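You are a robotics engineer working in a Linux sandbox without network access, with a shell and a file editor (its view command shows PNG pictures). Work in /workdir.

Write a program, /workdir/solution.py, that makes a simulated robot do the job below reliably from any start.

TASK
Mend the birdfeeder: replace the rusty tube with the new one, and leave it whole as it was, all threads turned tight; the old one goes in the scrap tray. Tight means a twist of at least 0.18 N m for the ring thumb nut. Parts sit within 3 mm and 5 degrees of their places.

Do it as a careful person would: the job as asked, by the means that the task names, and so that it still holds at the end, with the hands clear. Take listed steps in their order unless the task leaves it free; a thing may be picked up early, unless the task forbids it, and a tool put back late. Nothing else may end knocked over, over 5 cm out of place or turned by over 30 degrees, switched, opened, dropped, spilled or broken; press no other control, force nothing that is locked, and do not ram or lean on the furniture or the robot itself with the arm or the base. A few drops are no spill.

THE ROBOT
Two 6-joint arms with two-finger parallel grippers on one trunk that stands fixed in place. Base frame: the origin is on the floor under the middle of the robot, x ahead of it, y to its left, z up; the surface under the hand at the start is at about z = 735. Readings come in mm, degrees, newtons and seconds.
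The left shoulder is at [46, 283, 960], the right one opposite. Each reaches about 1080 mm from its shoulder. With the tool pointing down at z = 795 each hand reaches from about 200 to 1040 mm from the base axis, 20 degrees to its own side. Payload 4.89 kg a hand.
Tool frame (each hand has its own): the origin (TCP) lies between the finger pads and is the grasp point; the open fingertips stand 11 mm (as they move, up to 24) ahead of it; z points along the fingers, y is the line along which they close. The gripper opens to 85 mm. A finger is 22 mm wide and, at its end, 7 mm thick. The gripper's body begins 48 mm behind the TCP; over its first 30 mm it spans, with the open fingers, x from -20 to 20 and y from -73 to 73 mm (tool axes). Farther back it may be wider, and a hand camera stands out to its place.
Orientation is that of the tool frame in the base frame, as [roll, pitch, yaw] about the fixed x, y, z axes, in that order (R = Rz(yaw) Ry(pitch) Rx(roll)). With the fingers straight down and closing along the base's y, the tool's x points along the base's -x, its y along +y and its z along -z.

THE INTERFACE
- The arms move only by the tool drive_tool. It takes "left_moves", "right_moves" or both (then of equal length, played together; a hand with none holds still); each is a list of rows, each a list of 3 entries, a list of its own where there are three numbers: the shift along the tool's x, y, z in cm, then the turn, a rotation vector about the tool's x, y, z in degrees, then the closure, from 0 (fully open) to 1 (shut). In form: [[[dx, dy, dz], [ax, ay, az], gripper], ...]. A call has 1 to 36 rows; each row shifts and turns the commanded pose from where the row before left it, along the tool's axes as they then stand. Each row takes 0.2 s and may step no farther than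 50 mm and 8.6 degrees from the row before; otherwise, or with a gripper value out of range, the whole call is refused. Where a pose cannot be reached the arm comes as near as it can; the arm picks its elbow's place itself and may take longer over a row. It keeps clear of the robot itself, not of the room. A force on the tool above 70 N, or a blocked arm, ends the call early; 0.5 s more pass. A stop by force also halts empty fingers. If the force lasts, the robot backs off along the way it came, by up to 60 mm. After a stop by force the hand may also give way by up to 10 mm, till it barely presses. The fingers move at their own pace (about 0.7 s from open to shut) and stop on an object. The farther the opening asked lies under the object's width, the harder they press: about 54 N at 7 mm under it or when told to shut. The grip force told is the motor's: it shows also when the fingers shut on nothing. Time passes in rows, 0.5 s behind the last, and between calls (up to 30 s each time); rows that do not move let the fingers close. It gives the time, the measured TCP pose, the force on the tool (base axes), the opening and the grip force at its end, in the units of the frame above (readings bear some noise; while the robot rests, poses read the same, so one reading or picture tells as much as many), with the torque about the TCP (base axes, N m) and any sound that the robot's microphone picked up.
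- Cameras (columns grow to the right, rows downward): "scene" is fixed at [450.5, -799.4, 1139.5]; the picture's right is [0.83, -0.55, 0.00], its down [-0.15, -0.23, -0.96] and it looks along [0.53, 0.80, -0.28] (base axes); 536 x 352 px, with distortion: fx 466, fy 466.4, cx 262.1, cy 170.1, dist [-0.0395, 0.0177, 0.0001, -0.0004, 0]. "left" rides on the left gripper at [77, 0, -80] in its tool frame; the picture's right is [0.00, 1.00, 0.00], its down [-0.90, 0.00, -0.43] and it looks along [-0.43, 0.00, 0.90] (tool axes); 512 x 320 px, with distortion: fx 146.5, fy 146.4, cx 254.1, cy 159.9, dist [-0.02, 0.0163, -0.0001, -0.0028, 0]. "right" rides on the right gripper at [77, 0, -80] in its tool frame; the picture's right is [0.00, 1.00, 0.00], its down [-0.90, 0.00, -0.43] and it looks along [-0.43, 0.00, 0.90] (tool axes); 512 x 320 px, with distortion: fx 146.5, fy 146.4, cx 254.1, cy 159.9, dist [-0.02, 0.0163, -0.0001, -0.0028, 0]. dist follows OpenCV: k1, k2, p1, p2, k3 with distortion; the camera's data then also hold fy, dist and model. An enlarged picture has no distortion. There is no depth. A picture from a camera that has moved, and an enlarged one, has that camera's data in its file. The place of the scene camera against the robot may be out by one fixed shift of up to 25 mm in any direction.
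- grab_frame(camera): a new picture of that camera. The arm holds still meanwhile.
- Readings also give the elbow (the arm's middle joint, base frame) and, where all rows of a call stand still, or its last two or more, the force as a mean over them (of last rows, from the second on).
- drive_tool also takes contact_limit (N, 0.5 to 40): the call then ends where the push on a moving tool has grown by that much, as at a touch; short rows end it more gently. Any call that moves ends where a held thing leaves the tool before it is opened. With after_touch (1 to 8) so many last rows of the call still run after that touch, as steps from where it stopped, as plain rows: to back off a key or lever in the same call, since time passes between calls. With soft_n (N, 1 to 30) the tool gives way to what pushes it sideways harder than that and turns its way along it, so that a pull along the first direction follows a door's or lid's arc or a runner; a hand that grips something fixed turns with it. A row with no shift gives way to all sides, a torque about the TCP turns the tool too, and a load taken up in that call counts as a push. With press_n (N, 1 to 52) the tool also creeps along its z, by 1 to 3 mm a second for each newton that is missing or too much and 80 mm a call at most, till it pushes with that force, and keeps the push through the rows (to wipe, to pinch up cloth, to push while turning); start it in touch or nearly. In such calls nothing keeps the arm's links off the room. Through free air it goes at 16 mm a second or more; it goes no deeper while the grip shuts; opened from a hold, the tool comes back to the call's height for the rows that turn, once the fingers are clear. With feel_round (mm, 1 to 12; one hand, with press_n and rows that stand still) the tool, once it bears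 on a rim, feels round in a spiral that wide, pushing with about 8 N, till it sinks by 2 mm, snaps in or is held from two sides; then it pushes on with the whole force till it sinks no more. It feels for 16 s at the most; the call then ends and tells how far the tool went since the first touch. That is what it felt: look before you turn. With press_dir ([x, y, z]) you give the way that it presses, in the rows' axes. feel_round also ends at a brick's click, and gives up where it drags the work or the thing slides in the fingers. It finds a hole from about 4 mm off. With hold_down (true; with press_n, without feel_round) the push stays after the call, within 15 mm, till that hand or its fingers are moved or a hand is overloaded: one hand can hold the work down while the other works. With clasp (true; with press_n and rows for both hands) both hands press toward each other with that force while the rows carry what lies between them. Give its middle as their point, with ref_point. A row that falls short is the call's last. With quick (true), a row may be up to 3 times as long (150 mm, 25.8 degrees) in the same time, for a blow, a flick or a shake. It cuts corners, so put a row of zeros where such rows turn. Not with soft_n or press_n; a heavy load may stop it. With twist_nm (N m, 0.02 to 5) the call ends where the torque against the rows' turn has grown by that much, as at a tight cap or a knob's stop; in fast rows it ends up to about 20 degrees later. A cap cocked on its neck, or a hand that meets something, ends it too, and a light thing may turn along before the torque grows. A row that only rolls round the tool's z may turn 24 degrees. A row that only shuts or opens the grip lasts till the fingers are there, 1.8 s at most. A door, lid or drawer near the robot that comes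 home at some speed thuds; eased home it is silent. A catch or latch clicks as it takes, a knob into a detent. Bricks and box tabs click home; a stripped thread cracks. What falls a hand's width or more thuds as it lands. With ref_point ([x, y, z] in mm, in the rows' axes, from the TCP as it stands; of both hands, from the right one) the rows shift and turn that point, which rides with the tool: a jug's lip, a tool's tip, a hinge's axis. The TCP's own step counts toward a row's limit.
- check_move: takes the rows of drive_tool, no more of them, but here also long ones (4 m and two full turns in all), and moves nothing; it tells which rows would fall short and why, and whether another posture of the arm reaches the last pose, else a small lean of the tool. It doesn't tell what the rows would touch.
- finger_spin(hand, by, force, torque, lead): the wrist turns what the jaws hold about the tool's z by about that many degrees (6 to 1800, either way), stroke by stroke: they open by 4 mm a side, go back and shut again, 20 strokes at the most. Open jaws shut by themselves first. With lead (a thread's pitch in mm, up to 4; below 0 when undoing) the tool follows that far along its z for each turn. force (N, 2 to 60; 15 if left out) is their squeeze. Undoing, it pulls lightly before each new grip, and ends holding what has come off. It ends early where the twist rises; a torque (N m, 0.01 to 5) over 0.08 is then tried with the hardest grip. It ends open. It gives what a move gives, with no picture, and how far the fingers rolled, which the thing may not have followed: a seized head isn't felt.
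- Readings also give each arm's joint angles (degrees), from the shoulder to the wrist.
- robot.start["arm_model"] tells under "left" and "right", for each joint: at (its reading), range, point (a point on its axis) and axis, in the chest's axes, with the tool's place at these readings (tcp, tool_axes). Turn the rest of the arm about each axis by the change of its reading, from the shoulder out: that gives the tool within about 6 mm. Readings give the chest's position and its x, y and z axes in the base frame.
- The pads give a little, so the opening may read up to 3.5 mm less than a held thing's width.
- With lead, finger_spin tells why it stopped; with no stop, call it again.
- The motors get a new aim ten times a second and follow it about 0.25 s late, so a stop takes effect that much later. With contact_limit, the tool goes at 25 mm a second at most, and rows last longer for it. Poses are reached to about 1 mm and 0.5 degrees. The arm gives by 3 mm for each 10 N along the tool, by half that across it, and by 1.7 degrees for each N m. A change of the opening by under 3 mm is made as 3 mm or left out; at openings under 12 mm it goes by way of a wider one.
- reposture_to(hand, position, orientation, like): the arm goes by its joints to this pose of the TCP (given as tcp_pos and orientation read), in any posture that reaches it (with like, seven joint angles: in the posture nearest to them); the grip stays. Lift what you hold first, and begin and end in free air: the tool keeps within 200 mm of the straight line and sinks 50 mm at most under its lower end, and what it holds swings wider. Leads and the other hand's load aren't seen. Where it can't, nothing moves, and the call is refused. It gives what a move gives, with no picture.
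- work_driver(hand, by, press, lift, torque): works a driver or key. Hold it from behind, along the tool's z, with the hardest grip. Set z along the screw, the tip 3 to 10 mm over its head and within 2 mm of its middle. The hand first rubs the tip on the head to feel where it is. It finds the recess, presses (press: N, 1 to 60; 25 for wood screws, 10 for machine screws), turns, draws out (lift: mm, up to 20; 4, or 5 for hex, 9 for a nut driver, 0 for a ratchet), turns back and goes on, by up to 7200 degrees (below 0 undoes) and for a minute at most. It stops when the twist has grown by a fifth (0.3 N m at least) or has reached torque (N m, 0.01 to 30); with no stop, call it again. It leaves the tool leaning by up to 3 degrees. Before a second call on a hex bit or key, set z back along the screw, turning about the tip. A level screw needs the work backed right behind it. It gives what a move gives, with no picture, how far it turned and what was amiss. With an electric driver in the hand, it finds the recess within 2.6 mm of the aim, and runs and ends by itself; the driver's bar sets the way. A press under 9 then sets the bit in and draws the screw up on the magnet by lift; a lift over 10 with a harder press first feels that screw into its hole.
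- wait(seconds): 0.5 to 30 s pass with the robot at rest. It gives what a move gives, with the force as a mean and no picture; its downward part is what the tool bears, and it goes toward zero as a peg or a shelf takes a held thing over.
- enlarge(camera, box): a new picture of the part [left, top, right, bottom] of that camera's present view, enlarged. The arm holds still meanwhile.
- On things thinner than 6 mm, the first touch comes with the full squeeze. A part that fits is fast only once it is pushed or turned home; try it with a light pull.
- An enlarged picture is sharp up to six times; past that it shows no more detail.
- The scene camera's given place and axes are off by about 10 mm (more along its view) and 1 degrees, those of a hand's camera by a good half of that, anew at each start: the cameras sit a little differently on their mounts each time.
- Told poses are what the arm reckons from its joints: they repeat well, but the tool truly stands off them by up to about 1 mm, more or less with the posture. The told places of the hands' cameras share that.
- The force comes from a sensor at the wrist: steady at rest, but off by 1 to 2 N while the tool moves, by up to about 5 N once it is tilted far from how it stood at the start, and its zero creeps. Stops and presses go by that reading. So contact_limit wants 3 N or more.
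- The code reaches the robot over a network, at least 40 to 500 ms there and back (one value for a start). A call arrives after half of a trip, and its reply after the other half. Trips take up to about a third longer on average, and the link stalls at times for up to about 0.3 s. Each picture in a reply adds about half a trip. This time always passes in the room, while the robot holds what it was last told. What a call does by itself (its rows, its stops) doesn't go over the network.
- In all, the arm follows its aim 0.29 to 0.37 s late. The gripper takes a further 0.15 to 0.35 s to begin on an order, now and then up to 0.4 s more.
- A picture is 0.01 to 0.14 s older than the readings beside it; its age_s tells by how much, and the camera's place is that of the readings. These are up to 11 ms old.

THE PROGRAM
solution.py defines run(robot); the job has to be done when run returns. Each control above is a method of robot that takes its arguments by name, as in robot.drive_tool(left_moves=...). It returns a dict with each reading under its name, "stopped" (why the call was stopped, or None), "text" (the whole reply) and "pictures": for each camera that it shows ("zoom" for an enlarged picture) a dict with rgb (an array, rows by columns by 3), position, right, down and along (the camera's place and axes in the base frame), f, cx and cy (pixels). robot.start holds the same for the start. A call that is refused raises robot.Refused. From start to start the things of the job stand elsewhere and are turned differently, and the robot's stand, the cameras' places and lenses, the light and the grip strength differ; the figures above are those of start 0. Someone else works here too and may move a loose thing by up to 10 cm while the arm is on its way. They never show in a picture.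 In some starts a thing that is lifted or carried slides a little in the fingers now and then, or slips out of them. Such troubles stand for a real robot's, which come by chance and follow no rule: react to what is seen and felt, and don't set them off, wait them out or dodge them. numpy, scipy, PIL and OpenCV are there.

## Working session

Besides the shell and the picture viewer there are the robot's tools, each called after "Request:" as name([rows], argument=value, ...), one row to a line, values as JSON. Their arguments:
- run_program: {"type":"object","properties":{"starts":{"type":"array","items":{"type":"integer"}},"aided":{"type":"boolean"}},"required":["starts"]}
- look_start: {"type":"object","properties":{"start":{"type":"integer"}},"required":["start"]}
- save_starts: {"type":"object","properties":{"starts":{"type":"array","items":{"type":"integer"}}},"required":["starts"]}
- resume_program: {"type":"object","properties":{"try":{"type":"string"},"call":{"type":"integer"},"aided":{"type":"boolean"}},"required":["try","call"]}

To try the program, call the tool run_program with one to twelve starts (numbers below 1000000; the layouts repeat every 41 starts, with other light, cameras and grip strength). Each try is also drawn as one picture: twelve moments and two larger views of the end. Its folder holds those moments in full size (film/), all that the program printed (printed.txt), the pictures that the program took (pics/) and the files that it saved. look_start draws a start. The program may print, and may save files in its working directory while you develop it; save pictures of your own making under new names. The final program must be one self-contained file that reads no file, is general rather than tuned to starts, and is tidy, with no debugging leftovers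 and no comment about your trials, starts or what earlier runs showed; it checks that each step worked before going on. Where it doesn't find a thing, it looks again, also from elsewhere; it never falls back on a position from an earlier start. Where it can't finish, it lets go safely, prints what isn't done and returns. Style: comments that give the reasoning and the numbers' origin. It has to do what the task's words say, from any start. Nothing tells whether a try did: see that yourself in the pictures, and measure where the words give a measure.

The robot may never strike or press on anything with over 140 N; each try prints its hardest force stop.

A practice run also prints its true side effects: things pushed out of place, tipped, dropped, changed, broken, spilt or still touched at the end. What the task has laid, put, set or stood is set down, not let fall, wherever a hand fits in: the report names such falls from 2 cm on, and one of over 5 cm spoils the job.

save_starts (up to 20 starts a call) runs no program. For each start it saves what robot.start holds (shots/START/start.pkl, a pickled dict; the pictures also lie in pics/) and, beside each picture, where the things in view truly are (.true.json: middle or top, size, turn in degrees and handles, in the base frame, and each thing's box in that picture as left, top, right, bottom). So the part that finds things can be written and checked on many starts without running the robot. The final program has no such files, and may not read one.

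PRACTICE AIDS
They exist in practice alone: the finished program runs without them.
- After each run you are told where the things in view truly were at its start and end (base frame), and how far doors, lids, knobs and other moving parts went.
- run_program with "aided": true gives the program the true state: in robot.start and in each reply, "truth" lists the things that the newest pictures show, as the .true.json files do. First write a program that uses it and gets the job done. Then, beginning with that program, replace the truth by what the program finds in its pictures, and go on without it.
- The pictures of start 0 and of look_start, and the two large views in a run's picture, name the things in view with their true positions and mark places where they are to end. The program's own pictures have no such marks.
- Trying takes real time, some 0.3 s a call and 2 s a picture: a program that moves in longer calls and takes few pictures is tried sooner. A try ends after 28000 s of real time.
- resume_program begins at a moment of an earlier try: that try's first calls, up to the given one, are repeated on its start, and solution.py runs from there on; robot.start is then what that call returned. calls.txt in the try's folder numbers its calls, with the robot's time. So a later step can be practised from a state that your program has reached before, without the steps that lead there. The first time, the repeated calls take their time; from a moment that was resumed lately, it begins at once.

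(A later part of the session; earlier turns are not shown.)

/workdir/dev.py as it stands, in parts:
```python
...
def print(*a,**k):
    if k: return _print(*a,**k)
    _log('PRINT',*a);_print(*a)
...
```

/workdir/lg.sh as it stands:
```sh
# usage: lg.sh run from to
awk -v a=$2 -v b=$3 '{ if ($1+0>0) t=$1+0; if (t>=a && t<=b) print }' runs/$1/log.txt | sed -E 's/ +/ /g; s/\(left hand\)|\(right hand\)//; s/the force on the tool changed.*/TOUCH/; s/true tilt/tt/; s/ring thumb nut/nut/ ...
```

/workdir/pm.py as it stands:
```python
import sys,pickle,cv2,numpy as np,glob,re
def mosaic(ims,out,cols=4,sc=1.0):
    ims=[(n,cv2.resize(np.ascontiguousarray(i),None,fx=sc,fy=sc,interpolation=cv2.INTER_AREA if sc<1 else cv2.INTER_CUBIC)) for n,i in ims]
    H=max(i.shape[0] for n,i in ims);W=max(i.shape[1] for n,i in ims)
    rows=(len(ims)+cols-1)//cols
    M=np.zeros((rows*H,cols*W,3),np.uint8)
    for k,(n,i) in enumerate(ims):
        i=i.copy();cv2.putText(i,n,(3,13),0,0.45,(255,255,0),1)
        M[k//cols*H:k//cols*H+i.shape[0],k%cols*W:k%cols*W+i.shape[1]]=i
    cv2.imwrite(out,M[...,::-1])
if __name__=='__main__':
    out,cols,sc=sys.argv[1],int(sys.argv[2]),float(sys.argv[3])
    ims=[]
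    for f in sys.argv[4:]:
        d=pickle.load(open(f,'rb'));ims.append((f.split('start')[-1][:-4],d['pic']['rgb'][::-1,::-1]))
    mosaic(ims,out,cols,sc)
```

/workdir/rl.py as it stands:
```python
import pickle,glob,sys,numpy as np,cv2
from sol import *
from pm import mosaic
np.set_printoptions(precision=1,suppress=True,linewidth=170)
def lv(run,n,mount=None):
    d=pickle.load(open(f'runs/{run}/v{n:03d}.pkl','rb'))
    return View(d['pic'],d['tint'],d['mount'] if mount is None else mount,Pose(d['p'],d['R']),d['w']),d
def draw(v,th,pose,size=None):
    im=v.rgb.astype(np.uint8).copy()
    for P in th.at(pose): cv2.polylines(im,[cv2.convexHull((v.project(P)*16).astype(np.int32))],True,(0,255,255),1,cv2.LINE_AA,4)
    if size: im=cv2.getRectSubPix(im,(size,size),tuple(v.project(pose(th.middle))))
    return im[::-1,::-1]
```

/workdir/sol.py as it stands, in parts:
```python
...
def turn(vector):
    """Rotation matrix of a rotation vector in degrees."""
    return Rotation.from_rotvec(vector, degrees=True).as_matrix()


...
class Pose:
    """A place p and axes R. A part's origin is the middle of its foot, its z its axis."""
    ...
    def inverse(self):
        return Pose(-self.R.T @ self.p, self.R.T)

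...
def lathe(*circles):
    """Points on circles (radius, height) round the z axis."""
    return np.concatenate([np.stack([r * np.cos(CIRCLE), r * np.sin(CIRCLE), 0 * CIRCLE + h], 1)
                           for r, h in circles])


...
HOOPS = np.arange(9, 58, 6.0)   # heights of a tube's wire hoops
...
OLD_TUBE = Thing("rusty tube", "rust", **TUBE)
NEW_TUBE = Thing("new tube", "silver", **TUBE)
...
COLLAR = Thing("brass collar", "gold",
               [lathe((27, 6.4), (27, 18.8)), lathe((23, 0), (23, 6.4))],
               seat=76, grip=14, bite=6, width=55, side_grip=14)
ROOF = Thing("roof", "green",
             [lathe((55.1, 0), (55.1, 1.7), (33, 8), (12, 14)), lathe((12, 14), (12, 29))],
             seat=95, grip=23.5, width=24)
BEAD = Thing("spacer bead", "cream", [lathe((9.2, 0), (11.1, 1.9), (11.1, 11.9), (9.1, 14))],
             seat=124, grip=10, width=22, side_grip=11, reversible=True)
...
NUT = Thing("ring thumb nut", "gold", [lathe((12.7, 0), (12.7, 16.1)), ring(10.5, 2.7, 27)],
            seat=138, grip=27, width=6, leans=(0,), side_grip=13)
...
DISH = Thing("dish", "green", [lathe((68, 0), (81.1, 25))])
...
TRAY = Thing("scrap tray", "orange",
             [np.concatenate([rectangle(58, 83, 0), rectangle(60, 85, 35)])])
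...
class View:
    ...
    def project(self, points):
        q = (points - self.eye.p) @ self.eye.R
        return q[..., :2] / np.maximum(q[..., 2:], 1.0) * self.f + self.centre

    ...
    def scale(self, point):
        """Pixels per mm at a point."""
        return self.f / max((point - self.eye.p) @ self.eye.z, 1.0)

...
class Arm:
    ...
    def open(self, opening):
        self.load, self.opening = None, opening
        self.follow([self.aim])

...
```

Request:
run_program(starts=[0,1,3,5,8,11,12,17,25,31,37,10], aided=true)

```text
start 0: the program ran to its end; ended at 943 s after 481 calls; force stops 0; side effects: none; picture: runs/015_start0/film.png
truly, at the start (base frame, mm): new tube middle [919.0, 167.0, 771.0], turned -68.0 degrees; feeder roof middle [850.0, 0.0, 844.0], turned -90.0 degrees; spacer bead middle [850.0, 0.0, 866.0], turned -90.0 degrees; ring thumb nut middle [850.0, 0.0, 893.0], turned -90.0 degrees; rusty tube middle [850.0, 0.0, 782.0], turned -90.0 degrees; scrap top [875.0, -290.0, 739.0], turned -90.0 degrees; scrap tray middle [875.0, -290.0, 752.0], turned -90.0 degrees
truly, at the end (base frame, mm): new tube middle [850.0, -1.0, 782.0], turned -78.0 degrees; feeder roof middle [850.0, -1.0, 844.0], turned -162.0 degrees; spacer bead middle [850.0, -1.0, 866.0], turned -92.0 degrees; ring thumb nut middle [850.0, -1.0, 893.0], turned -80.0 degrees; rusty tube middle [874.0, -290.0, 775.0], turned -110.0 degrees; scrap top [875.0, -290.0, 739.0], turned -90.0 degrees
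Done: the feeder is whole with its new tube, and the rusty one is in the tray.

start 1: the program ran to its end; ended at 613 s after 398 calls; force stops 0; side effects: none; picture: runs/015_start1/film.png
truly, at the start (base frame, mm): new tube middle [822.0, 311.0, 771.0], turned 136.0 degrees; feeder roof middle [850.0, 100.0, 844.0], turned -90.0 degrees; spacer bead middle [850.0, 100.0, 866.0], turned -90.0 degrees; ring thumb nut middle [850.0, 100.0, 893.0], turned -90.0 degrees; rusty tube middle [850.0, 100.0, 782.0], turned -90.0 degrees; scrap top [875.0, -190.0, 739.0], turned -90.0 degrees; scrap tray middle [875.0, -190.0, 752.0], turned -90.0 degrees
truly, at the end (base frame, mm): new tube middle [850.0, 99.0, 782.0], turned 125.0 degrees; feeder roof middle [850.0, 99.0, 844.0], turned -91.0 degrees; spacer bead middle [850.0, 100.0, 866.0], turned -81.0 degrees; ring thumb nut middle [850.0, 100.0, 893.0], turned -120.0 degrees; rusty tube middle [876.0, -189.0, 775.0], turned -113.0 degrees; scrap top [875.0, -190.0, 739.0], turned -90.0 degrees
Trying again: the brass collar does not stand where it was set down.
Done: the feeder is whole with its new tube, and the rusty one is in the tray.

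start 3: the program ran to its end; ended at 565 s after 375 calls; force stops 0; side effects: none; picture: runs/015_start3/film.png
truly, at the start (base frame, mm): new tube middle [818.0, 398.0, 771.0], turned -45.0 degrees; feeder roof middle [750.0, 100.0, 844.0], turned -90.0 degrees; spacer bead middle [750.0, 100.0, 866.0], turned -90.0 degrees; ring thumb nut middle [750.0, 100.0, 893.0], turned -90.0 degrees; rusty tube middle [750.0, 100.0, 782.0], turned -90.0 degrees; scrap top [775.0, -190.0, 739.0], turned -90.0 degrees; scrap tray middle [775.0, -190.0, 752.0], turned -90.0 degrees
truly, at the end (base frame, mm): new tube middle [752.0, 100.0, 782.0], turned -72.0 degrees; feeder roof middle [751.0, 100.0, 844.0], turned -101.0 degrees; spacer bead middle [751.0, 100.0, 866.0], turned -99.0 degrees; ring thumb nut middle [751.0, 100.0, 893.0], turned -121.0 degrees; rusty tube middle [773.0, -190.0, 775.0], turned -111.0 degrees; scrap top [775.0, -190.0, 739.0], turned -90.0 degrees
Done: the feeder is whole with its new tube, and the rusty one is in the tray.

start 5: the program ran to its end; ended at 741 s after 541 calls; force stops 0; side effects: none; picture: runs/015_start5/film.png
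truly, at the start (base frame, mm): new tube middle [727.0, 285.0, 771.0], turned -156.0 degrees; feeder roof middle [800.0, 150.0, 844.0], turned -90.0 degrees; spacer bead middle [800.0, 150.0, 866.0], turned -90.0 degrees; ring thumb nut middle [800.0, 150.0, 893.0], turned -90.0 degrees; rusty tube middle [800.0, 150.0, 782.0], turned -90.0 degrees; scrap top [825.0, -140.0, 739.0], turned -90.0 degrees; scrap tray middle [825.0, -140.0, 752.0], turned -90.0 degrees
truly, at the end (base frame, mm): new tube middle [799.0, 149.0, 782.0], turned -166.0 degrees; feeder roof middle [799.0, 149.0, 844.0], turned -87.0 degrees; spacer bead middle [800.0, 149.0, 866.0], turned -92.0 degrees; ring thumb nut middle [799.0, 149.0, 893.0], turned -119.0 degrees; rusty tube middle [824.0, -140.0, 775.0], turned -101.0 degrees; scrap top [825.0, -140.0, 739.0], turned -90.0 degrees
Trying again: the ring thumb nut slipped from the fingers.
Trying again: the brass collar does not stand where it was set down.
Trying again: the ring thumb nut slipped from the fingers.
Trying again: the ring thumb nut is not where it was.
Trying again: the ring thumb nut is not where it was.
Trying again: the ring thumb nut is not where it was.
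Trying again: the ring thumb nut is not where it was.
Done: the feeder is whole with its new tube, and the rusty one is in the tray.

start 8: the program ran to its end; ended at 686 s after 417 calls; force stops 0; side effects: none; picture: runs/015_start8/film.png
truly, at the start (base frame, mm): new tube middle [870.0, 153.0, 771.0], turned -167.0 degrees; feeder roof middle [850.0, 0.0, 844.0], turned -90.0 degrees; spacer bead middle [850.0, 0.0, 866.0], turned -90.0 degrees; ring thumb nut middle [850.0, 0.0, 893.0], turned -90.0 degrees; rusty tube middle [850.0, 0.0, 782.0], turned -90.0 degrees; scrap top [875.0, -290.0, 739.0], turned -90.0 degrees; scrap tray middle [875.0, -290.0, 752.0], turned -90.0 degrees; birdfeeder dish middle [850.0, 0.0, 809.0], turned -90.0 degrees
truly, at the end (base frame, mm): new tube middle [848.0, -6.0, 782.0], turned 175.0 degrees; feeder roof middle [848.0, -6.0, 844.0], turned -114.0 degrees; spacer bead middle [847.0, -5.0, 866.0], turned -97.0 degrees; ring thumb nut middle [848.0, -5.0, 893.0], turned -164.0 degrees; rusty tube middle [874.0, -290.0, 775.0], turned -110.0 degrees; scrap top [875.0, -290.0, 739.0], turned -90.0 degrees
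Trying again: the brass collar does not stand where it was set down.
Done: the feeder is whole with its new tube, and the rusty one is in the tray.

start 11: the program ran to its end; ended at 679 s after 425 calls; force stops 0; side effects: none; picture: runs/015_start11/film.png
truly, at the start (base frame, mm): new tube middle [581.0, 294.0, 771.0], turned -166.0 degrees; feeder roof middle [700.0, 150.0, 844.0], turned -90.0 degrees; spacer bead middle [700.0, 150.0, 866.0], turned -90.0 degrees; ring thumb nut middle [700.0, 150.0, 893.0], turned -90.0 degrees; rusty tube middle [700.0, 150.0, 782.0], turned -90.0 degrees; scrap top [725.0, -140.0, 739.0], turned -90.0 degrees; scrap tray middle [725.0, -140.0, 752.0], turned -90.0 degrees; leaflet middle [928.0, 423.0, 868.0], turned -93.0 degrees; birdfeeder dish middle [700.0, 150.0, 809.0], turned -90.0 degrees
truly, at the end (base frame, mm): new tube middle [699.0, 150.0, 782.0], turned -177.0 degrees; feeder roof middle [701.0, 150.0, 844.0], turned -90.0 degrees; spacer bead middle [700.0, 150.0, 866.0], turned -92.0 degrees; ring thumb nut middle [700.0, 150.0, 893.0], turned -119.0 degrees; rusty tube middle [722.0, -139.0, 775.0], turned -110.0 degrees; scrap top [725.0, -140.0, 739.0], turned -90.0 degrees
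Trying again: the brass collar does not stand where it was set down.
Done: the feeder is whole with its new tube, and the rusty one is in the tray.

start 12: the program ran to its end; ended at 623 s after 374 calls; force stops 0; side effects: none; picture: runs/015_start12/film.png
truly, at the start (base frame, mm): new tube middle [700.0, 249.0, 771.0], turned 111.0 degrees; feeder roof middle [750.0, 50.0, 844.0], turned -90.0 degrees; spacer bead middle [750.0, 50.0, 866.0], turned -90.0 degrees; ring thumb nut middle [750.0, 50.0, 893.0], turned -90.0 degrees; rusty tube middle [750.0, 50.0, 782.0], turned -90.0 degrees; scrap top [775.0, -240.0, 739.0], turned -90.0 degrees; scrap tray middle [775.0, -240.0, 752.0], turned -90.0 degrees
truly, at the end (base frame, mm): new tube middle [750.0, 49.0, 782.0], turned 82.0 degrees; feeder roof middle [750.0, 49.0, 844.0], turned -101.0 degrees; spacer bead middle [750.0, 49.0, 866.0], turned -92.0 degrees; ring thumb nut middle [750.0, 50.0, 893.0], turned -129.0 degrees; rusty tube middle [773.0, -240.0, 775.0], turned -110.0 degrees; scrap top [775.0, -240.0, 739.0], turned -90.0 degrees
Trying again: the new tube slipped from the fingers.
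Done: the feeder is whole with its new tube, and the rusty one is in the tray.

start 17: the program ran to its end; ended at 604 s after 402 calls; force stops 0; side effects: none; picture: runs/015_start17/film.png
truly, at the start (base frame, mm): new tube middle [942.0, 295.0, 771.0], turned 149.0 degrees; feeder roof middle [750.0, 150.0, 844.0], turned -90.0 degrees; spacer bead middle [750.0, 150.0, 866.0], turned -90.0 degrees; ring thumb nut middle [750.0, 150.0, 893.0], turned -90.0 degrees; rusty tube middle [750.0, 150.0, 782.0], turned -90.0 degrees; scrap top [775.0, -140.0, 739.0], turned -90.0 degrees
truly, at the end (base frame, mm): new tube middle [751.0, 150.0, 782.0], turned 138.0 degrees; feeder roof middle [750.0, 150.0, 844.0], turned -80.0 degrees; spacer bead middle [750.0, 150.0, 866.0], turned -81.0 degrees; ring thumb nut middle [750.0, 150.0, 893.0], turned -122.0 degrees; rusty tube middle [774.0, -139.0, 775.0], turned -101.0 degrees; scrap top [775.0, -140.0, 739.0], turned -90.0 degrees
Stopped: the rusty tube is nowhere to be seen. Not done: scrap the rusty tube.

start 25: the program ran to its end; ended at 715 s after 394 calls; force stops 0; side effects: none; picture: runs/015_start25/film.png
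truly, at the start (base frame, mm): new tube middle [609.0, 81.0, 771.0], turned 7.0 degrees; feeder roof middle [800.0, 0.0, 844.0], turned -90.0 degrees; spacer bead middle [800.0, 0.0, 866.0], turned -90.0 degrees; ring thumb nut middle [800.0, 0.0, 893.0], turned -90.0 degrees; rusty tube middle [800.0, 0.0, 782.0], turned -90.0 degrees; scrap top [825.0, -290.0, 739.0], turned -90.0 degrees; scrap tray middle [825.0, -290.0, 752.0], turned -90.0 degrees; birdfeeder dish middle [800.0, 0.0, 809.0], turned -90.0 degrees
truly, at the end (base frame, mm): new tube middle [800.0, 0.0, 782.0], turned -3.0 degrees; feeder roof middle [801.0, 0.0, 844.0], turned -91.0 degrees; spacer bead middle [800.0, 1.0, 866.0], turned -102.0 degrees; ring thumb nut middle [800.0, 0.0, 893.0], turned -129.0 degrees; rusty tube middle [825.0, -290.0, 775.0], turned -110.0 degrees; scrap top [825.0, -290.0, 739.0], turned -90.0 degrees
Done: the feeder is whole with its new tube, and the rusty one is in the tray.

start 31: the program ran to its end; ended at 925 s after 587 calls; force stops 0; side effects: none; picture: runs/015_start31/film.png
truly, at the start (base frame, mm): new tube middle [786.0, 132.0, 771.0], turned -115.0 degrees; feeder roof middle [850.0, -50.0, 844.0], turned -90.0 degrees; spacer bead middle [850.0, -50.0, 866.0], turned -90.0 degrees; ring thumb nut middle [850.0, -50.0, 893.0], turned -90.0 degrees; rusty tube middle [850.0, -50.0, 782.0], turned -90.0 degrees; scrap top [875.0, -340.0, 739.0], turned -90.0 degrees
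truly, at the end (base frame, mm): new tube middle [847.0, -56.0, 782.0], turned -126.0 degrees; feeder roof middle [847.0, -56.0, 844.0], turned -95.0 degrees; spacer bead middle [846.0, -56.0, 866.0], turned -95.0 degrees; ring thumb nut middle [847.0, -56.0, 893.0], turned -93.0 degrees; rusty tube middle [874.0, -340.0, 775.0], turned -111.0 degrees; scrap top [875.0, -340.0, 739.0], turned -90.0 degrees
Trying again: the brass collar does not stand where it was set down.
Trying again: the brass collar is not where it was.
Trying again: the brass collar is not where it was.
Trying again: the brass collar is not where it was.
Trying again: the brass collar is not where it was.
Trying again: the brass collar is not where it was.
Trying again: the brass collar is not where it was.
Trying again: the brass collar is not where it was.
Trying again: the brass collar is not where it was.
Trying again: the brass collar is not where it was.
Trying again: the brass collar is not where it was.
Done: the feeder is whole with its new tube, and the rusty one is in the tray.

start 37: the program ran to its end; ended at 427 s after 275 calls; force stops 0; side effects: none; picture: runs/015_start37/film.png
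truly, at the start (base frame, mm): new tube middle [678.0, -57.0, 771.0], turned 76.0 degrees; feeder roof middle [850.0, -50.0, 844.0], turned -90.0 degrees; spacer bead middle [850.0, -50.0, 866.0], turned -90.0 degrees; ring thumb nut middle [850.0, -50.0, 893.0], turned -90.0 degrees; rusty tube middle [850.0, -50.0, 782.0], turned -90.0 degrees; scrap top [875.0, -340.0, 739.0], turned -90.0 degrees
truly, at the end (base frame, mm): new tube middle [851.0, -50.0, 782.0], turned 76.0 degrees; brass collar middle [672.0, -3.0, 744.0], turned -109.0 degrees; feeder roof middle [621.0, -198.0, 750.0], turned -100.0 degrees; spacer bead middle [728.0, -139.0, 742.0], turned -109.0 degrees; ring thumb nut middle [714.0, 40.0, 755.0], turned -150.0 degrees; rusty tube middle [873.0, -341.0, 775.0], turned -109.0 degrees; scrap top [875.0, -340.0, 739.0], turned -90.0 degrees
Trying again: the brass collar slipped from the fingers.
Stopped: the brass collar lies where no hand gets at it. Not done: put on the brass collar, put on the roof, put on the spacer bead, put on the ring thumb nut, tighten the nut.

start 10: the program ran to its end; ended at 581 s after 403 calls; force stops 0; side effects: none; picture: runs/015_start10/film.png
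truly, at the start (base frame, mm): new tube middle [730.0, 125.0, 771.0], turned 136.0 degrees; feeder roof middle [800.0, -50.0, 844.0], turned -90.0 degrees; spacer bead middle [800.0, -50.0, 866.0], turned -90.0 degrees; ring thumb nut middle [800.0, -50.0, 893.0], turned -90.0 degrees; rusty tube middle [800.0, -50.0, 782.0], turned -90.0 degrees; scrap top [825.0, -340.0, 739.0], turned -90.0 degrees; scrap tray middle [825.0, -340.0, 752.0], turned -90.0 degrees
truly, at the end (base frame, mm): new tube middle [798.0, -50.0, 782.0], turned 124.0 degrees; feeder roof middle [799.0, -50.0, 844.0], turned -91.0 degrees; spacer bead middle [799.0, -50.0, 866.0], turned -92.0 degrees; ring thumb nut middle [799.0, -50.0, 893.0], turned -89.0 degrees; rusty tube middle [823.0, -340.0, 775.0], turned -110.0 degrees; scrap top [825.0, -340.0, 739.0], turned -90.0 degrees
Trying again: the brass collar does not stand where it was set down.
Done: the feeder is whole with its new tube, and the rusty one is in the tray.
```

```bash
cd /workdir; python sm.py 015 x | sed 's/the brass collar is not where it was\./CNW/g' | cut -c1-420
```

```text
start0 943s DONE Fmax 16 tight -59.4 -60.6 examines 3 | 492 F16 put_on ; 492 FEEL  the right tool went since the first touch: [5.0, 0.9, -1.9]
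start1 612s DONE Fmax 6 tight -106.2 -107.2 examines 7 | 297 the brass collar does not stand where it was set down.
start3 565s DONE Fmax 10 tight -105.1 -107.0 examines 1 | 
start5 741s DONE Fmax 9 tight -108.4 -109.1 examines 31 | 201 heard: thud ; 202 the ring thumb nut slipped from the fingers. ; 277 the brass collar does not stand where it was set down. ; 457 heard: thud ; 458 the ring thumb nut slipped from the fingers. ; 483 the ring thumb nut is not where it was. ; 509 the ring thumb nut is not where it was. ; 536 the ring thumb nut is not where it was. ; 560 the ring thumb nut is
start8 686s DONE Fmax 8 tight 37.7 36.2 examines 6 | 317 the brass collar does not stand where it was set down. ; 434 FEEL row 1 (right hand): it sank and bears again, or is held from two sides; the commanded pos 
start10 581s DONE Fmax 9 tight 106.3 106.8 examines 7 | 304 the brass collar does not stand where it was set down.
start11 678s DONE Fmax 9 tight -107.2 -107.9 examines 13 | 310 the brass collar does not stand where it was set down.
start12 623s DONE Fmax 7 tight -109.6 -110.4 examines 4 | 370 the new tube slipped from the fingers.
start17 604s FAIL Fmax 8 tight -110.5 -111.5 examines 4 | 602 Stopped: the rusty tube is nowhere to be seen. Not done: scrap the rusty tube.
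start25 714s DONE Fmax 6 tight -107.4 -108.5 examines 9 | 
start31 925s DONE Fmax 10 tight 107.3 109.0 examines 32 | 347 the brass collar does not stand where it was set down. ; 449 FEEL row 1 (right hand): it sank and bears again, or is held from two sides; the commanded pos  ; 459 CNW ; 484 CNW ; 505 CNW ; 526 CNW ; 547 CNW ; 568 CNW ; 589 CNW ; 613 CNW ; 636 CNW ; 657 CNW ; 756 FEEL row 1 (right hand): it sank and bears again, or is held from two sides; the commanded pos 
start37 427s FAIL Fmax 10 tight examines 11 | 328 heard: thud ; 330 the brass collar slipped from the fingers. ; 420 Stopped: the brass collar lies where no hand gets at it. Not done: put on the brass collar, put on the roof, p
check_seat collar n 11 match p5 0.74 min 0.70 (s8 469) err med 0.8 max 2.1 (s10 403)
check_seat w tube n 11 match p5 1.19 min 1.18 (s25 455) err med 1.2 max 2.9 (s31 452)
check_seat mb nut n 11 match p5 0.92 min 0.92 (s10 573) err med 0.6 max 2.3 (s10 573)
check_seat roof   n 11 match p5 0.45 min 0.44 (s1 454) err med 0.8 max 1.9 (s10 428)
check_seat r bead n 11 match p5 1.00 min 1.00 (s0 599) err med 1.0 max 1.9 (s31 760)
regrip     mb nut n186 match p5 0.79 min 0.72 (s8 212) err med 0.8 max 2.6 (s10 210)
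see        collar n 65 match p5 0.38 min 0.35 (s31 505) err med 0.9 max 2.0 (s10 304)
see        w tube n 40 match p5 0.19 min 0.14 (s1 311) err med 1.1 max 2.5 (s31 406)
see        mb nut n123 match p5 0.70 min 0.52 (s5 446) err med 0.6 max 2.1 (s5 504)
see        roof   n 45 match p5 1.00 min 0.99 (s3 385) err med 0.9 max 2.1 (s10 407)
see        y tube n 23 match p5 0.31 min 0.25 (s17 560) err med 0.8 max 3.8 (s12 619)
see        p tray n 15 match p5 0.62 min 0.61 (s11 361) err med 1.0 max 2.8 (s10 332)
see        r bead n 58 match p5 0.99 min 0.98 (s10 318) err med 1.1 max 1.9 (s10 318)
see_dish   dish   n449 match p5 0.61 min 0.52 (s10 419) err med 0.8 max 2.7 (s31 367)
see_load   collar n 44 match p5 0.80 min 0.71 (s11 300) err med 0.7 max 2.2 (s31 689)
see_load   w tube n 64 match p5 0.59 min 0.52 (s0 444) err med 1.8 max 17.2 (s8 420)
see_load   mb nut n 56 match p5 0.65 min 0.58 (s37 254) err med 0.9 max 5.4 (s37 254)
see_load   roof   n 46 match p5 0.56 min 0.56 (s12 428) err med 0.9 max 1.9 (s31 720)
see_load   y tube n 24 match p5 0.93 min 0.93 (s8 359) err med 1.0 max 1.9 (s10 334)
see_load   r bead n 46 match p5 0.97 min 0.96 (s11 249) err med 0.9 max 2.1 (s31 746)
```

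```bash
cd /workdir; sh lg.sh 015_start37 340 430 | grep -v "rise<\|hover" | tail -22 | cut -c1-170; echo; sh lg.sh 015_start17 500 700 | grep "FIT.*rusty" | head -12| cut -c1-170; echo; for s in 1 31 11; do grep "FIT.*collar" runs/015_start$s/log.txt | sed -E 's/ +/ /g' | cut -c1-130 | sed -n 3,7p; done
```

```text
 396.4 r close<take n1 [674.3 -58. 798.3] [-179.9 34.8 -165. ] F [-2.9 -0.1 -0.3] Mz -0.02 w 53.4 46.9 j 4.9 
 401.2 r travel<put_on n5 [848.1 -51. 956.7] [-179.9 34.8 -165. ] F [-3. -0.3 -1.3] Mz -0.01 w 53.4 47.2 j 1.3 
 FIT v74+0 see_dish<centre<put_on dish [852.6 -49.8 735. ] tilt 0.0 yaw 0 match 1.00 err [1.6 0.2] tt 0 yaw -90.0
 FIT v75+0 see_load<centre<put_on new tube [853.6 -49.1 893.4] tilt 0.1 yaw 0 match 0.84 err [0.5 0.9 0.4] tt 0 yaw 76.0
 FIT v75+0 see_load<centre<put_on new tube [853.5 -49.2 893.5] tilt 0.1 yaw 0 match 0.84 err [0.4 0.8 0.5] tt 0 yaw 76.0
 403.3 r move<settle<centre n1 [848. -51.4 956.3] [-179.9 34.8 -165. ] F [-2.9 0. -1.4] Mz -0.04 w 53.4 47.5 j 1.2 
 404.3 r move<settle<centre n1 [848. -51.4 957.2] [-179.9 34.8 -165. ] F [-2.7 -0.1 -1.4] Mz -0.04 w 53.4 47.5 j 1.2 
 405.3 r move<settle<centre n1 [847. -51.8 957.1] [-179.9 34.8 -165. ] F [-3.1 0.1 -1. ] Mz -0.07 w 53.4 47.4 j 1.2 
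 411.3 r probe<lower<put_on n26 [845.9 -51.7 826.1] [-179.9 34.9 -165. ] F [-2.8 -0.1 -0.9] Mz -0.02 w 53.4 47.2 j 1.3 
 FIT v76+0 see_dish<centre<put_on dish [852.8 -49.8 735. ] tilt 0.0 yaw 0 match 1.00 err [1.8 0.2] tt 0 yaw -90.0
 FIT v77+0 see_load<centre<put_on new tube [850.7 -50.6 763.1] tilt 0.1 yaw -0 match 0.93 err [0.6 0.5 1.1] tt 0 yaw 76.0
 FIT v77+0 see_load<centre<put_on new tube [850.6 -50.6 763.1] tilt 0.1 yaw -0 match 0.93 err [0.5 0.4 1.1] tt 0 yaw 76.0
 413.3 r move<settle<centre n1 [846.9 -51.3 824.1] [-179.9 34.8 -165. ] F [-2.7 -0.2 -0.8] Mz 0.0 w 53.4 47.3 j 1.3 
 414.3 r move<settle<centre n1 [848. -50.8 824.8] [-179.9 34.8 -165. ] F [-3.2 -0.6 -0.9] Mz 0.02 w 53.4 47.2 j 1.3 
 417.2 r probe<lower<put_on n12 [847.4 -50.9 809.4] [-179.9 34.8 -165. ] F [-3. -0.4 0.2] Mz -0.01 w 53.4 47.4 j 1.3 row 11 : TOUCH
 418.6 r open<release<seat n1 [847.4 -50.9 809.4] [-179.9 34.8 -165. ] F [-3. -0.4 -0.4] Mz 0.02 w 75.3 0.0 j 1.3 
 420.0 r move<withdraw<put_on n3 [822.6 -57.9 846.3] [-179.9 34.9 -165. ] F [-2.7 -0.2 -0.7] Mz -0.03 w 75.3 0.0 j 1.3 
 FIT v78+0 see_dish<check_seat<put_on dish [852.6 -49.9 735. ] tilt 0.0 yaw 0 match 0.77 err [1.6 0.1] tt 0 yaw -90.0
 FIT v79+0 check_seat<put_on new tube [851.6 -50.2 746.9] tilt 0.0 yaw 0 match 1.26 err [0.6 -0.2 0.9] tt 0 yaw 76.0
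PRINT Stopped: the collar lies where no hand gets at it. Not done: put on the brass collar, put on the roof, put on the bead, put on the nut, tighten the nut.
 422.2 r move<withdraw<let_go n3 [797.8 -64.5 883.4] [-179.9 34.9 -165. ] F [-2.6 -0.2 -0.6] Mz -0.03 w 75.3 0.0 j 1.4 
 427.0 r travel<retire n15 [419.9 -300.6 1119.9] [179.6 0.1 177.7] F [0.3 0.1 0. ] Mz 0.02 w 75.3 0.1 j -0.2 

 FIT v102+0 see<still_scrapped rusty tube [772.2 -139. 739. ] tilt 0.0 yaw -10 match 0.25 err [-1.8 0. 0. ] tt 0 yaw -101.0
 FIT v110+2 examine<find<still_scrapped rusty tube [858.9 -87.6 735. ] tilt 0.0 yaw 0 match 0.03 err [84.9 51.4 -4. ] tt 0 yaw -101.0
 FIT v110+2 examine<find<still_scrapped rusty tube [850.8 -62.2 762. ] tilt 90.0 yaw 1 match 0.07 err [77.7 40.8 -13. ] tt 0 yaw -101.0
 FIT v110+2 examine<find<still_scrapped rusty tube [919.8 -127.7 567.5] tilt 19.4 yaw 2 match 0.11 err [139.3 21.3 -173.6] tt 0 yaw -101.0

 FIT v50+0 see<set_down<park brass collar [742.4 234.1 735. ] tilt 0.0 yaw 10 match 0.62 err [ 0.4 -0.9 0.4] true tilt 0 yaw -80.0
 FIT v52+3 examine<find<recover brass collar [741.7 234.6 735. ] tilt 0.0 yaw 0 match 0.92 err [-0.3 -0.4 0.4] true tilt 0 yaw -80
 FIT v77+0 see<take brass collar [741.9 234.4 735. ] tilt 0.0 yaw 0 match 0.84 err [-0.1 -0.6 0.4] true tilt 0 yaw -80.0
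 FIT v78+0 see<take brass collar [741.9 234.2 735. ] tilt 0.0 yaw 0 match 0.86 err [-0.1 -0.8 0.4] true tilt 0 yaw -80.0
 FIT v79+0 see<take brass collar [742. 233.9 735. ] tilt 0.0 yaw 0 match 0.82 err [ 0. -1.1 0.4] true tilt 0 yaw -80.0
 FIT v51+0 see<set_down<park brass collar [ 719.1 -221.3 735. ] tilt 0.0 yaw -10 match 0.43 err [-0.9 0.7 0.4] true tilt 0 yaw -10
 FIT v53+3 examine<find<recover brass collar [ 719.4 -221. 735. ] tilt 0.0 yaw 0 match 0.81 err [-0.6 1. 0.4] true tilt 0 yaw -100
 FIT v53+3 examine<find<recover brass collar [ 722.8 -220.3 753.8] tilt 180.0 yaw 0 match 0.37 err [2.8 1.7 0.4] true tilt 0 yaw -
 FIT v53+3 examine<find<recover brass collar [ 719.9 -221.1 733.7] tilt 0.7 yaw -0 match 0.85 err [-0. 1. -0.9] true tilt 0 yaw -1
 FIT v74+0 see<take brass collar [ 718.6 -221.3 735. ] tilt 0.0 yaw 0 match 0.92 err [-1.4 0.7 0.4] true tilt 0 yaw -100.0
 FIT v54+0 see<set_down<park brass collar [477.9 233.6 735. ] tilt 0.0 yaw 10 match 0.64 err [-0.1 -0.4 0.4] true tilt 0 yaw -80.0
 FIT v56+3 examine<find<recover brass collar [478. 233.8 735. ] tilt 0.0 yaw 0 match 0.83 err [-0. -0.2 0.4] true tilt 0 yaw -80.0
 FIT v56+3 examine<find<recover brass collar [482. 233.3 753.8] tilt 180.0 yaw 0 match 0.43 err [ 4. -0.7 0.4] true tilt 0 yaw -80
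 FIT v56+3 examine<find<recover brass collar [477.3 233.8 735.6] tilt 1.4 yaw -0 match 0.84 err [-0.5 -0.1 1. ] true tilt 0 yaw -8
 FIT v82+0 see<take brass collar [477.6 234. 735. ] tilt 0.0 yaw 0 match 0.90 err [-0.4 -0. 0.4] true tilt 0 yaw -80.0
```

```bash
cd /workdir; cat > sh.py <<'E'
# usage: sh.py cols size run:n[:k] ...  draws the k-th logged FIT of view n (approximate pose: p, tilt ignored) and truth
from rl import *
import re
TH={t.name:t for t in (COLLAR,ROOF,BEAD,NUT,OLD_TUBE,NEW_TUBE,DISH,TRAY)}
ims=[]
for a in sys.argv[3:]:
    run,n=a.split(':')[:2];n=int(n);v,d=lv(run,n)
    im=v.rgb.astype(np.uint8)[::-1,::-1]
    sc=float(sys.argv[2])/im.shape[1]
    ims.append((f"{run.split('start')[1]}:{n} {d['who'][:22]}",cv2.resize(np.ascontiguousarray(im),None,fx=sc,fy=sc,interpolation=cv2.INTER_AREA)))
mosaic(ims,'v/a.png',int(sys.argv[1]),1)
E
g(){ grep "FIT.*$2" runs/015_start$1/log.txt | sed -E 's/ +/ /g; s/true tilt/tt/' | cut -c1-140; }; g 31 "see<take brass" | sed -n 2,4p; g 37 collar | tail -4; g 1 "new tube" | sed -n 2,6p; g 8 "see_load.*new" ; g 5 "nut" | grep -v regrip | sed -n '/v7[5-9]\|v8[0-9]/p' | head -12
```

```text
 FIT v75+0 see<take brass collar [ 718.6 -221.9 735. ] tilt 0.0 yaw 0 match 0.62 err [-1.4 0.1 0.4] tt 0 yaw -100.0
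 FIT v82+0 see<take brass collar [ 718.7 -221.1 735. ] tilt 0.0 yaw 0 match 0.91 err [-1.3 0.9 0.4] tt 0 yaw -100.0
 FIT v83+0 see<take brass collar [ 718.5 -221.7 735. ] tilt 0.0 yaw 0 match 0.68 err [-1.5 0.3 0.4] tt 0 yaw -100.0
 FIT v55+3 examine<find<recover brass collar [669.8 -3.7 735. ] tilt 0.0 yaw 0 match 0.42 err [-2.2 -0.7 0.4] tt 180 yaw -109.0
 FIT v55+3 examine<find<recover brass collar [672.8 -2.1 753.8] tilt 180.0 yaw 0 match 0.87 err [0.8 0.9 0.4] tt 180 yaw -109.0
 FIT v20+3 examine<find<prepare new tube [796.8 317. 762. ] tilt 90.0 yaw 85 match 0.08 err [10.6 2.7 -9. ] tt 0 yaw 136.0
 FIT v20+3 examine<find<prepare new tube [821.5 311. 734.2] tilt 0.4 yaw 0 match 0.81 err [-0.2 0. -0.8] tt 0 yaw 136.0
 FIT v56+0 see<recover new tube [821.8 311.1 735. ] tilt 0.0 yaw 0 match 0.14 err [-0.2 0.1 0. ] tt 0 yaw 136.0
 FIT v58+3 examine<find<recover new tube [821.7 310.4 735. ] tilt 0.0 yaw 0 match 0.82 err [-0.3 -0.6 0. ] tt 0 yaw 136.0
 FIT v58+3 examine<find<recover new tube [827.8 346.5 762. ] tilt 90.0 yaw 6 match 0.10 err [ 9.4 -0.3 -9. ] tt 0 yaw 136.0
 FIT v66+0 see_load<centre<put_on new tube [845.4 -2.5 896.8] tilt 0.1 yaw -10 match 0.66 err [-5.5 -2.5 3.8] tt 0 yaw -177.0
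 FIT v66+0 see_load<centre<put_on new tube [845. -2.8 896.5] tilt 1.5 yaw -10 match 0.79 err [-5.1 -2.5 3.4] tt 0 yaw -177.0
 FIT v68+0 see_load<centre<put_on new tube [851.8 -0.4 754.6] tilt 0.1 yaw -10 match 0.68 err [-2.1 -1.4 -5.4] tt 0 yaw -177.0
 FIT v68+0 see_load<centre<put_on new tube [848.7 -1.4 766.7] tilt 4.1 yaw -10 match 0.69 err [-7.7 -3.3 6.6] tt 0 yaw -177.0
 FIT v70+0 see_load<centre<put_on new tube [848.2 -1. 755.5] tilt 0.1 yaw -10 match 0.72 err [ -1.7 -1. -11.5] tt 0 yaw -177.0
 FIT v70+0 see_load<centre<put_on new tube [844.4 -3. 769.9] tilt 1.8 yaw -10 match 0.72 err [-4.5 -2.6 2.9] tt 0 yaw -177.0
 FIT v72+0 see_load<centre<put_on new tube [848.5 -1.1 761.3] tilt 0.1 yaw -10 match 0.75 err [ -1.4 -1.1 -11.7] tt 0 yaw -177.0
 FIT v72+0 see_load<centre<put_on new tube [847.8 -1.4 756.3] tilt 7.6 yaw -10 match 0.82 err [ 2.2 0.2 -17. ] tt 0 yaw -177.0
 FIT v74+0 see_load<centre<put_on new tube [849.5 -1.5 889.9] tilt 7.3 yaw -10 match 0.66 err [ 3.7 1.2 -24.4] tt 0 yaw -177.0
 FIT v74+0 see_load<centre<put_on new tube [849.5 -1.6 890.1] tilt 7.0 yaw -10 match 0.66 err [ 3.6 1. -24.2] tt 0 yaw -177.0
 FIT v76+0 see_load<centre<put_on new tube [847.9 -1.2 892.7] tilt 0.2 yaw -10 match 0.59 err [ 6. 1.8 -23.3] tt 7 yaw -177.0
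 FIT v76+0 see_load<centre<put_on new tube [850.5 -0.3 899.3] tilt 5.7 yaw -10 match 0.76 err [ 12. 3.9 -16.9] tt 7 yaw -177.0
 FIT v78+0 see_load<centre<put_on new tube [850.1 -2.2 893.1] tilt 0.2 yaw -10 match 0.66 err [ 15.2 4.9 -15.9] tt 13 yaw -178.0
 FIT v78+0 see_load<centre<put_on new tube [852.3 -1.1 893.3] tilt 1.7 yaw -10 match 0.69 err [ 16.3 5.5 -15.7] tt 13 yaw -178.0
```

```bash
cd /workdir; R=runs/015_start; python sh.py 4 320 015_start31:{51,75,83} 015_start1:{50,56,58} 015_start17:{102,109} 015_start8:{66,68,72,74} 015_start37:{55,56,57,58}; sh lg.sh 015_start8 385 445 | grep -v "settle\|see_dish\|see_load\|hover" | cut -c1-220
```

```text
 387.3 r move<rise<take n11 [865.4 148.9 957.6] [-180. 35. -150.3] F [-1.8 -0.6 -1.3] Mz -0.06 w 53.5 55.7 j -2.2 
 390.0 r travel<put_on n5 [844.5 -2.6 957.3] [180. 34.9 -160. ] F [-1.9 -0.7 -1.2] Mz -0.01 w 53.5 56.0 j -0.6 
 399.5 r probe<lower<put_on n26 [847.4 -1.2 823.4] [180. 34.9 -160. ] F [-1.9 -0.7 -0.8] Mz -0.05 w 53.5 55.2 j -0.6 
 411.1 r probe<lower<put_on n12 [835. -5.7 816.8] [179.8 42.5 -160.3] F [-2. -0.8 -1.2] Mz -0.02 w 53.5 55.7 j -0.4 
 414.1 r move<rise<travel n11 [834.7 -5.6 973.6] [179.8 42.5 -160.3] F [-2.1 -1.3 -1.4] Mz 0.01 w 53.5 55.5 j -0.4 
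 415.4 r travel<put_on n2 [843.4 -3.2 977. ] [-179.8 35.2 -160. ] F [-2.2 -0.8 -1.6] Mz -0.01 w 53.5 55.3 j -0.6 
 427.5 r probe<lower<put_on n26 [822.2 -10.5 880.5] [179.9 48.5 -160.2] F [0.7 0.1 -1.4] Mz -0.02 w 53.5 55.2 j -0.4 row 21 : TOUCH
 434.1 r put_on n1 [825.2 -9.4 821.3] [-179.6 47.9 -160.4] F [-2.1 -0.9 -0.2] Mz 0.01 w 53.5 55.0 j -0.1 row 1 : it sank and bears again, or is held from two sides; the commanded pos the rig
 435.6 r open<release<seat n1 [825.2 -9.4 821.3] [-179.6 47.8 -160.5] F [-2.4 -1.1 -1. ] Mz 0.0 w 75.6 0.2 j -0.1 
 437.0 r move<withdraw<put_on n3 [793.9 -20.3 851.2] [-179.6 47.9 -160.5] F [-1.9 -0.8 -1.3] Mz -0.04 w 75.6 0.0 j -0.1 
 FIT v80+0 check_seat<put_on new tube [847.9 -1.9 745.7] tilt 0.0 yaw -10 match 1.30 err [-2.1 -0.9 -0.3] tt 0 yaw 179.0
 440.0 r move<rise<travel n2 [793.6 -20. 918.8] [-179.6 48. -160.5] F [-2.3 -1.3 -1.2] Mz 0.0 w 78.5 0.0 j 0.0 
 442.3 r travel<take n7 [707. -138.4 907.8] [179.9 0. -164.9] F [-0.2 0.2 0.1] Mz 0.02 w 78.5 0.1 j -2.6 
 FIT v81+0 see<take collar [706.2 -138.8 735. ] tilt 0.0 yaw 0 match 0.87 err [-0.8 -0.8 0.4] tt 0 yaw -110.0
 444.4 r move<take n4 [706.2 -138.4 777.6] [180. -0.1 -164.9] F [-0.7 -0.2 0.4] Mz 0.03 w 78.5 0.0 j -2.5 
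 FIT v82+0 see<take collar [706.3 -138.8 735. ] tilt 0.0 yaw 0 match 0.88 err [-0.7 -0.8 0.4] tt 0 yaw -110.0
```

View /workdir/v/a.png

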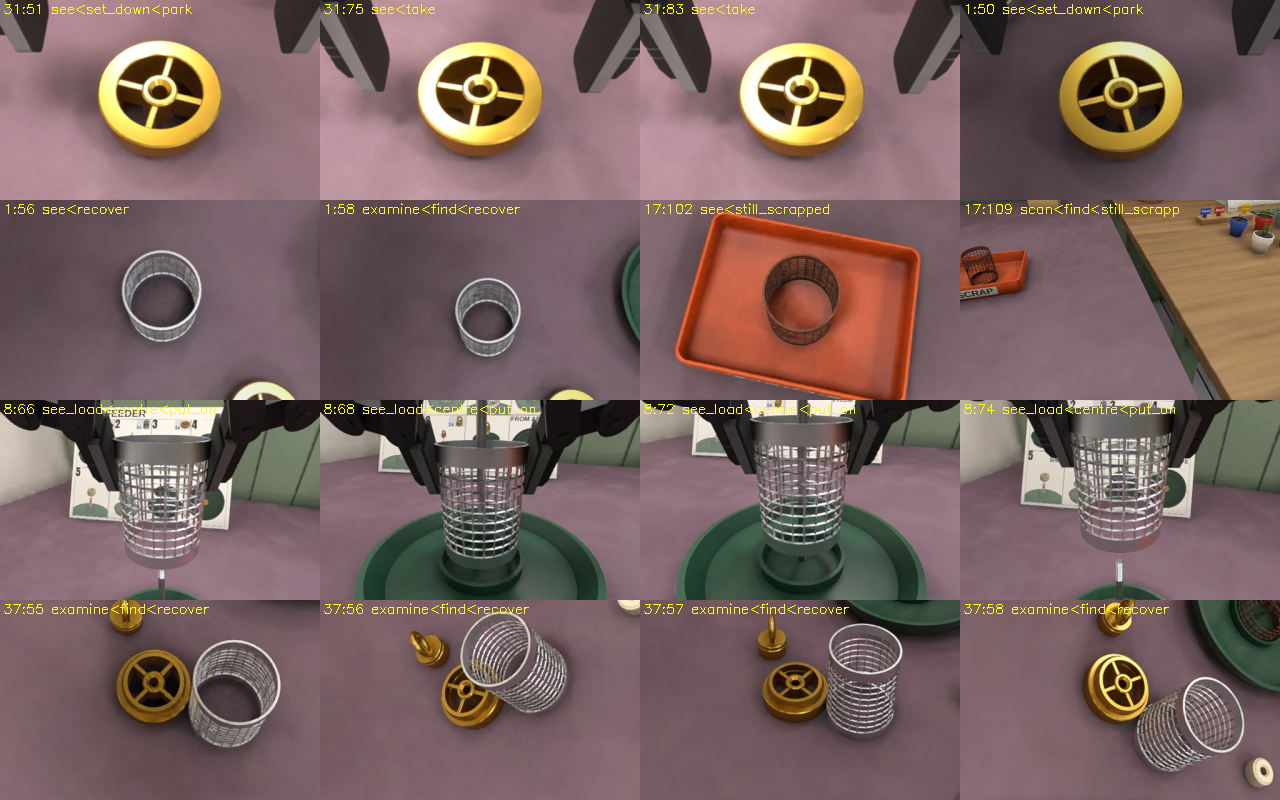

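```bash
cd /workdir; cat >> rl.py <<'E'
TN={COLLAR:'brass collar',ROOF:'feeder roof',BEAD:'spacer bead',NUT:'ring thumb nut',OLD_TUBE:'rusty tube',NEW_TUBE:'new tube',DISH:'birdfeeder dish',TRAY:'scrap tray'}
def tpose(d,th):
    t=d['truth'][TN[th]];return Pose([*t['centre'][:2],t['foot_top_z'][0]],turn(Z*(t['yaw']+90*(th is TRAY))))
def looks(pat,who):
    for f in sorted(glob.glob(f'runs/{pat}/log.txt')):
        seen=set()
        for l in open(f):
            m=re.match(r'\s*FIT v(\d+)\+0 (\S+) (.*?) \[',l)
            if m and re.search(who,m[2]+' '+m[3]) and m[1] not in seen:
                seen.add(m[1]);yield f.split('/')[1],int(m[1])
import re
E
cat > t.py <<'E'
from rl import *
ims=[]
for run,n in (('015_start8',66),('015_start8',68),('015_start0',None),('015_start31',None)):
    n=n or next(looks(run,'see_load.*new tube'))[1]
    v,d=lv(run,n);tp=tpose(d,NEW_TUBE)
    im=cv2.resize(v.rgb.astype(np.uint8),None,fx=2,fy=2,interpolation=cv2.INTER_CUBIC)
    eye=tp.inverse()(v.eye.p)
    for h in [0,7,*HOOPS,62,72]:
        P=lathe((26.3,h));near=P[:,:2]@eye[:2]>27**2
        for q,nr in zip(v.project(tp(P))[::3],near[::3]):
            if nr or h in(0,72): cv2.circle(im,tuple(np.rint(q*2+.5).astype(int)),1,(255,0,0) if h in HOOPS else (0,255,255),-1)
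    c=v.project(tp(NEW_TUBE.middle))*2
    ims.append((f'{run}:{n}',cv2.getRectSubPix(im,(400,560),tuple(c))[::-1,::-1]))
    print(run,n,v.rgb.shape,v.scale(tp(NEW_TUBE.middle)),eye,d['mount'])
mosaic(ims[:3],'v/a.png',3,1.05)
E
python t.py
```

```text
015_start8 66 (320, 512, 3) 2.4365425190675847 [110.4  35.7  81.2] [-1.1 -4.2  1.9 -0.1  0.  -0.2]
015_start8 68 (320, 512, 3) 2.3531765514992973 [109.9  35.2  80.6] [-1.1 -4.2  1.9 -0.1  0.  -0.2]
015_start0 60 (320, 512, 3) 2.4849878879744844 [  20.5 -108.5   77.6] [-2.6  4.1  2.8  0.  -0.1  0. ]
015_start31 67 (320, 512, 3) 2.4160100897902237 [ 91.3 -67.8  80.7] [ 2.1 -2.6  5.2 -0.7  0.1 -0.3]
```

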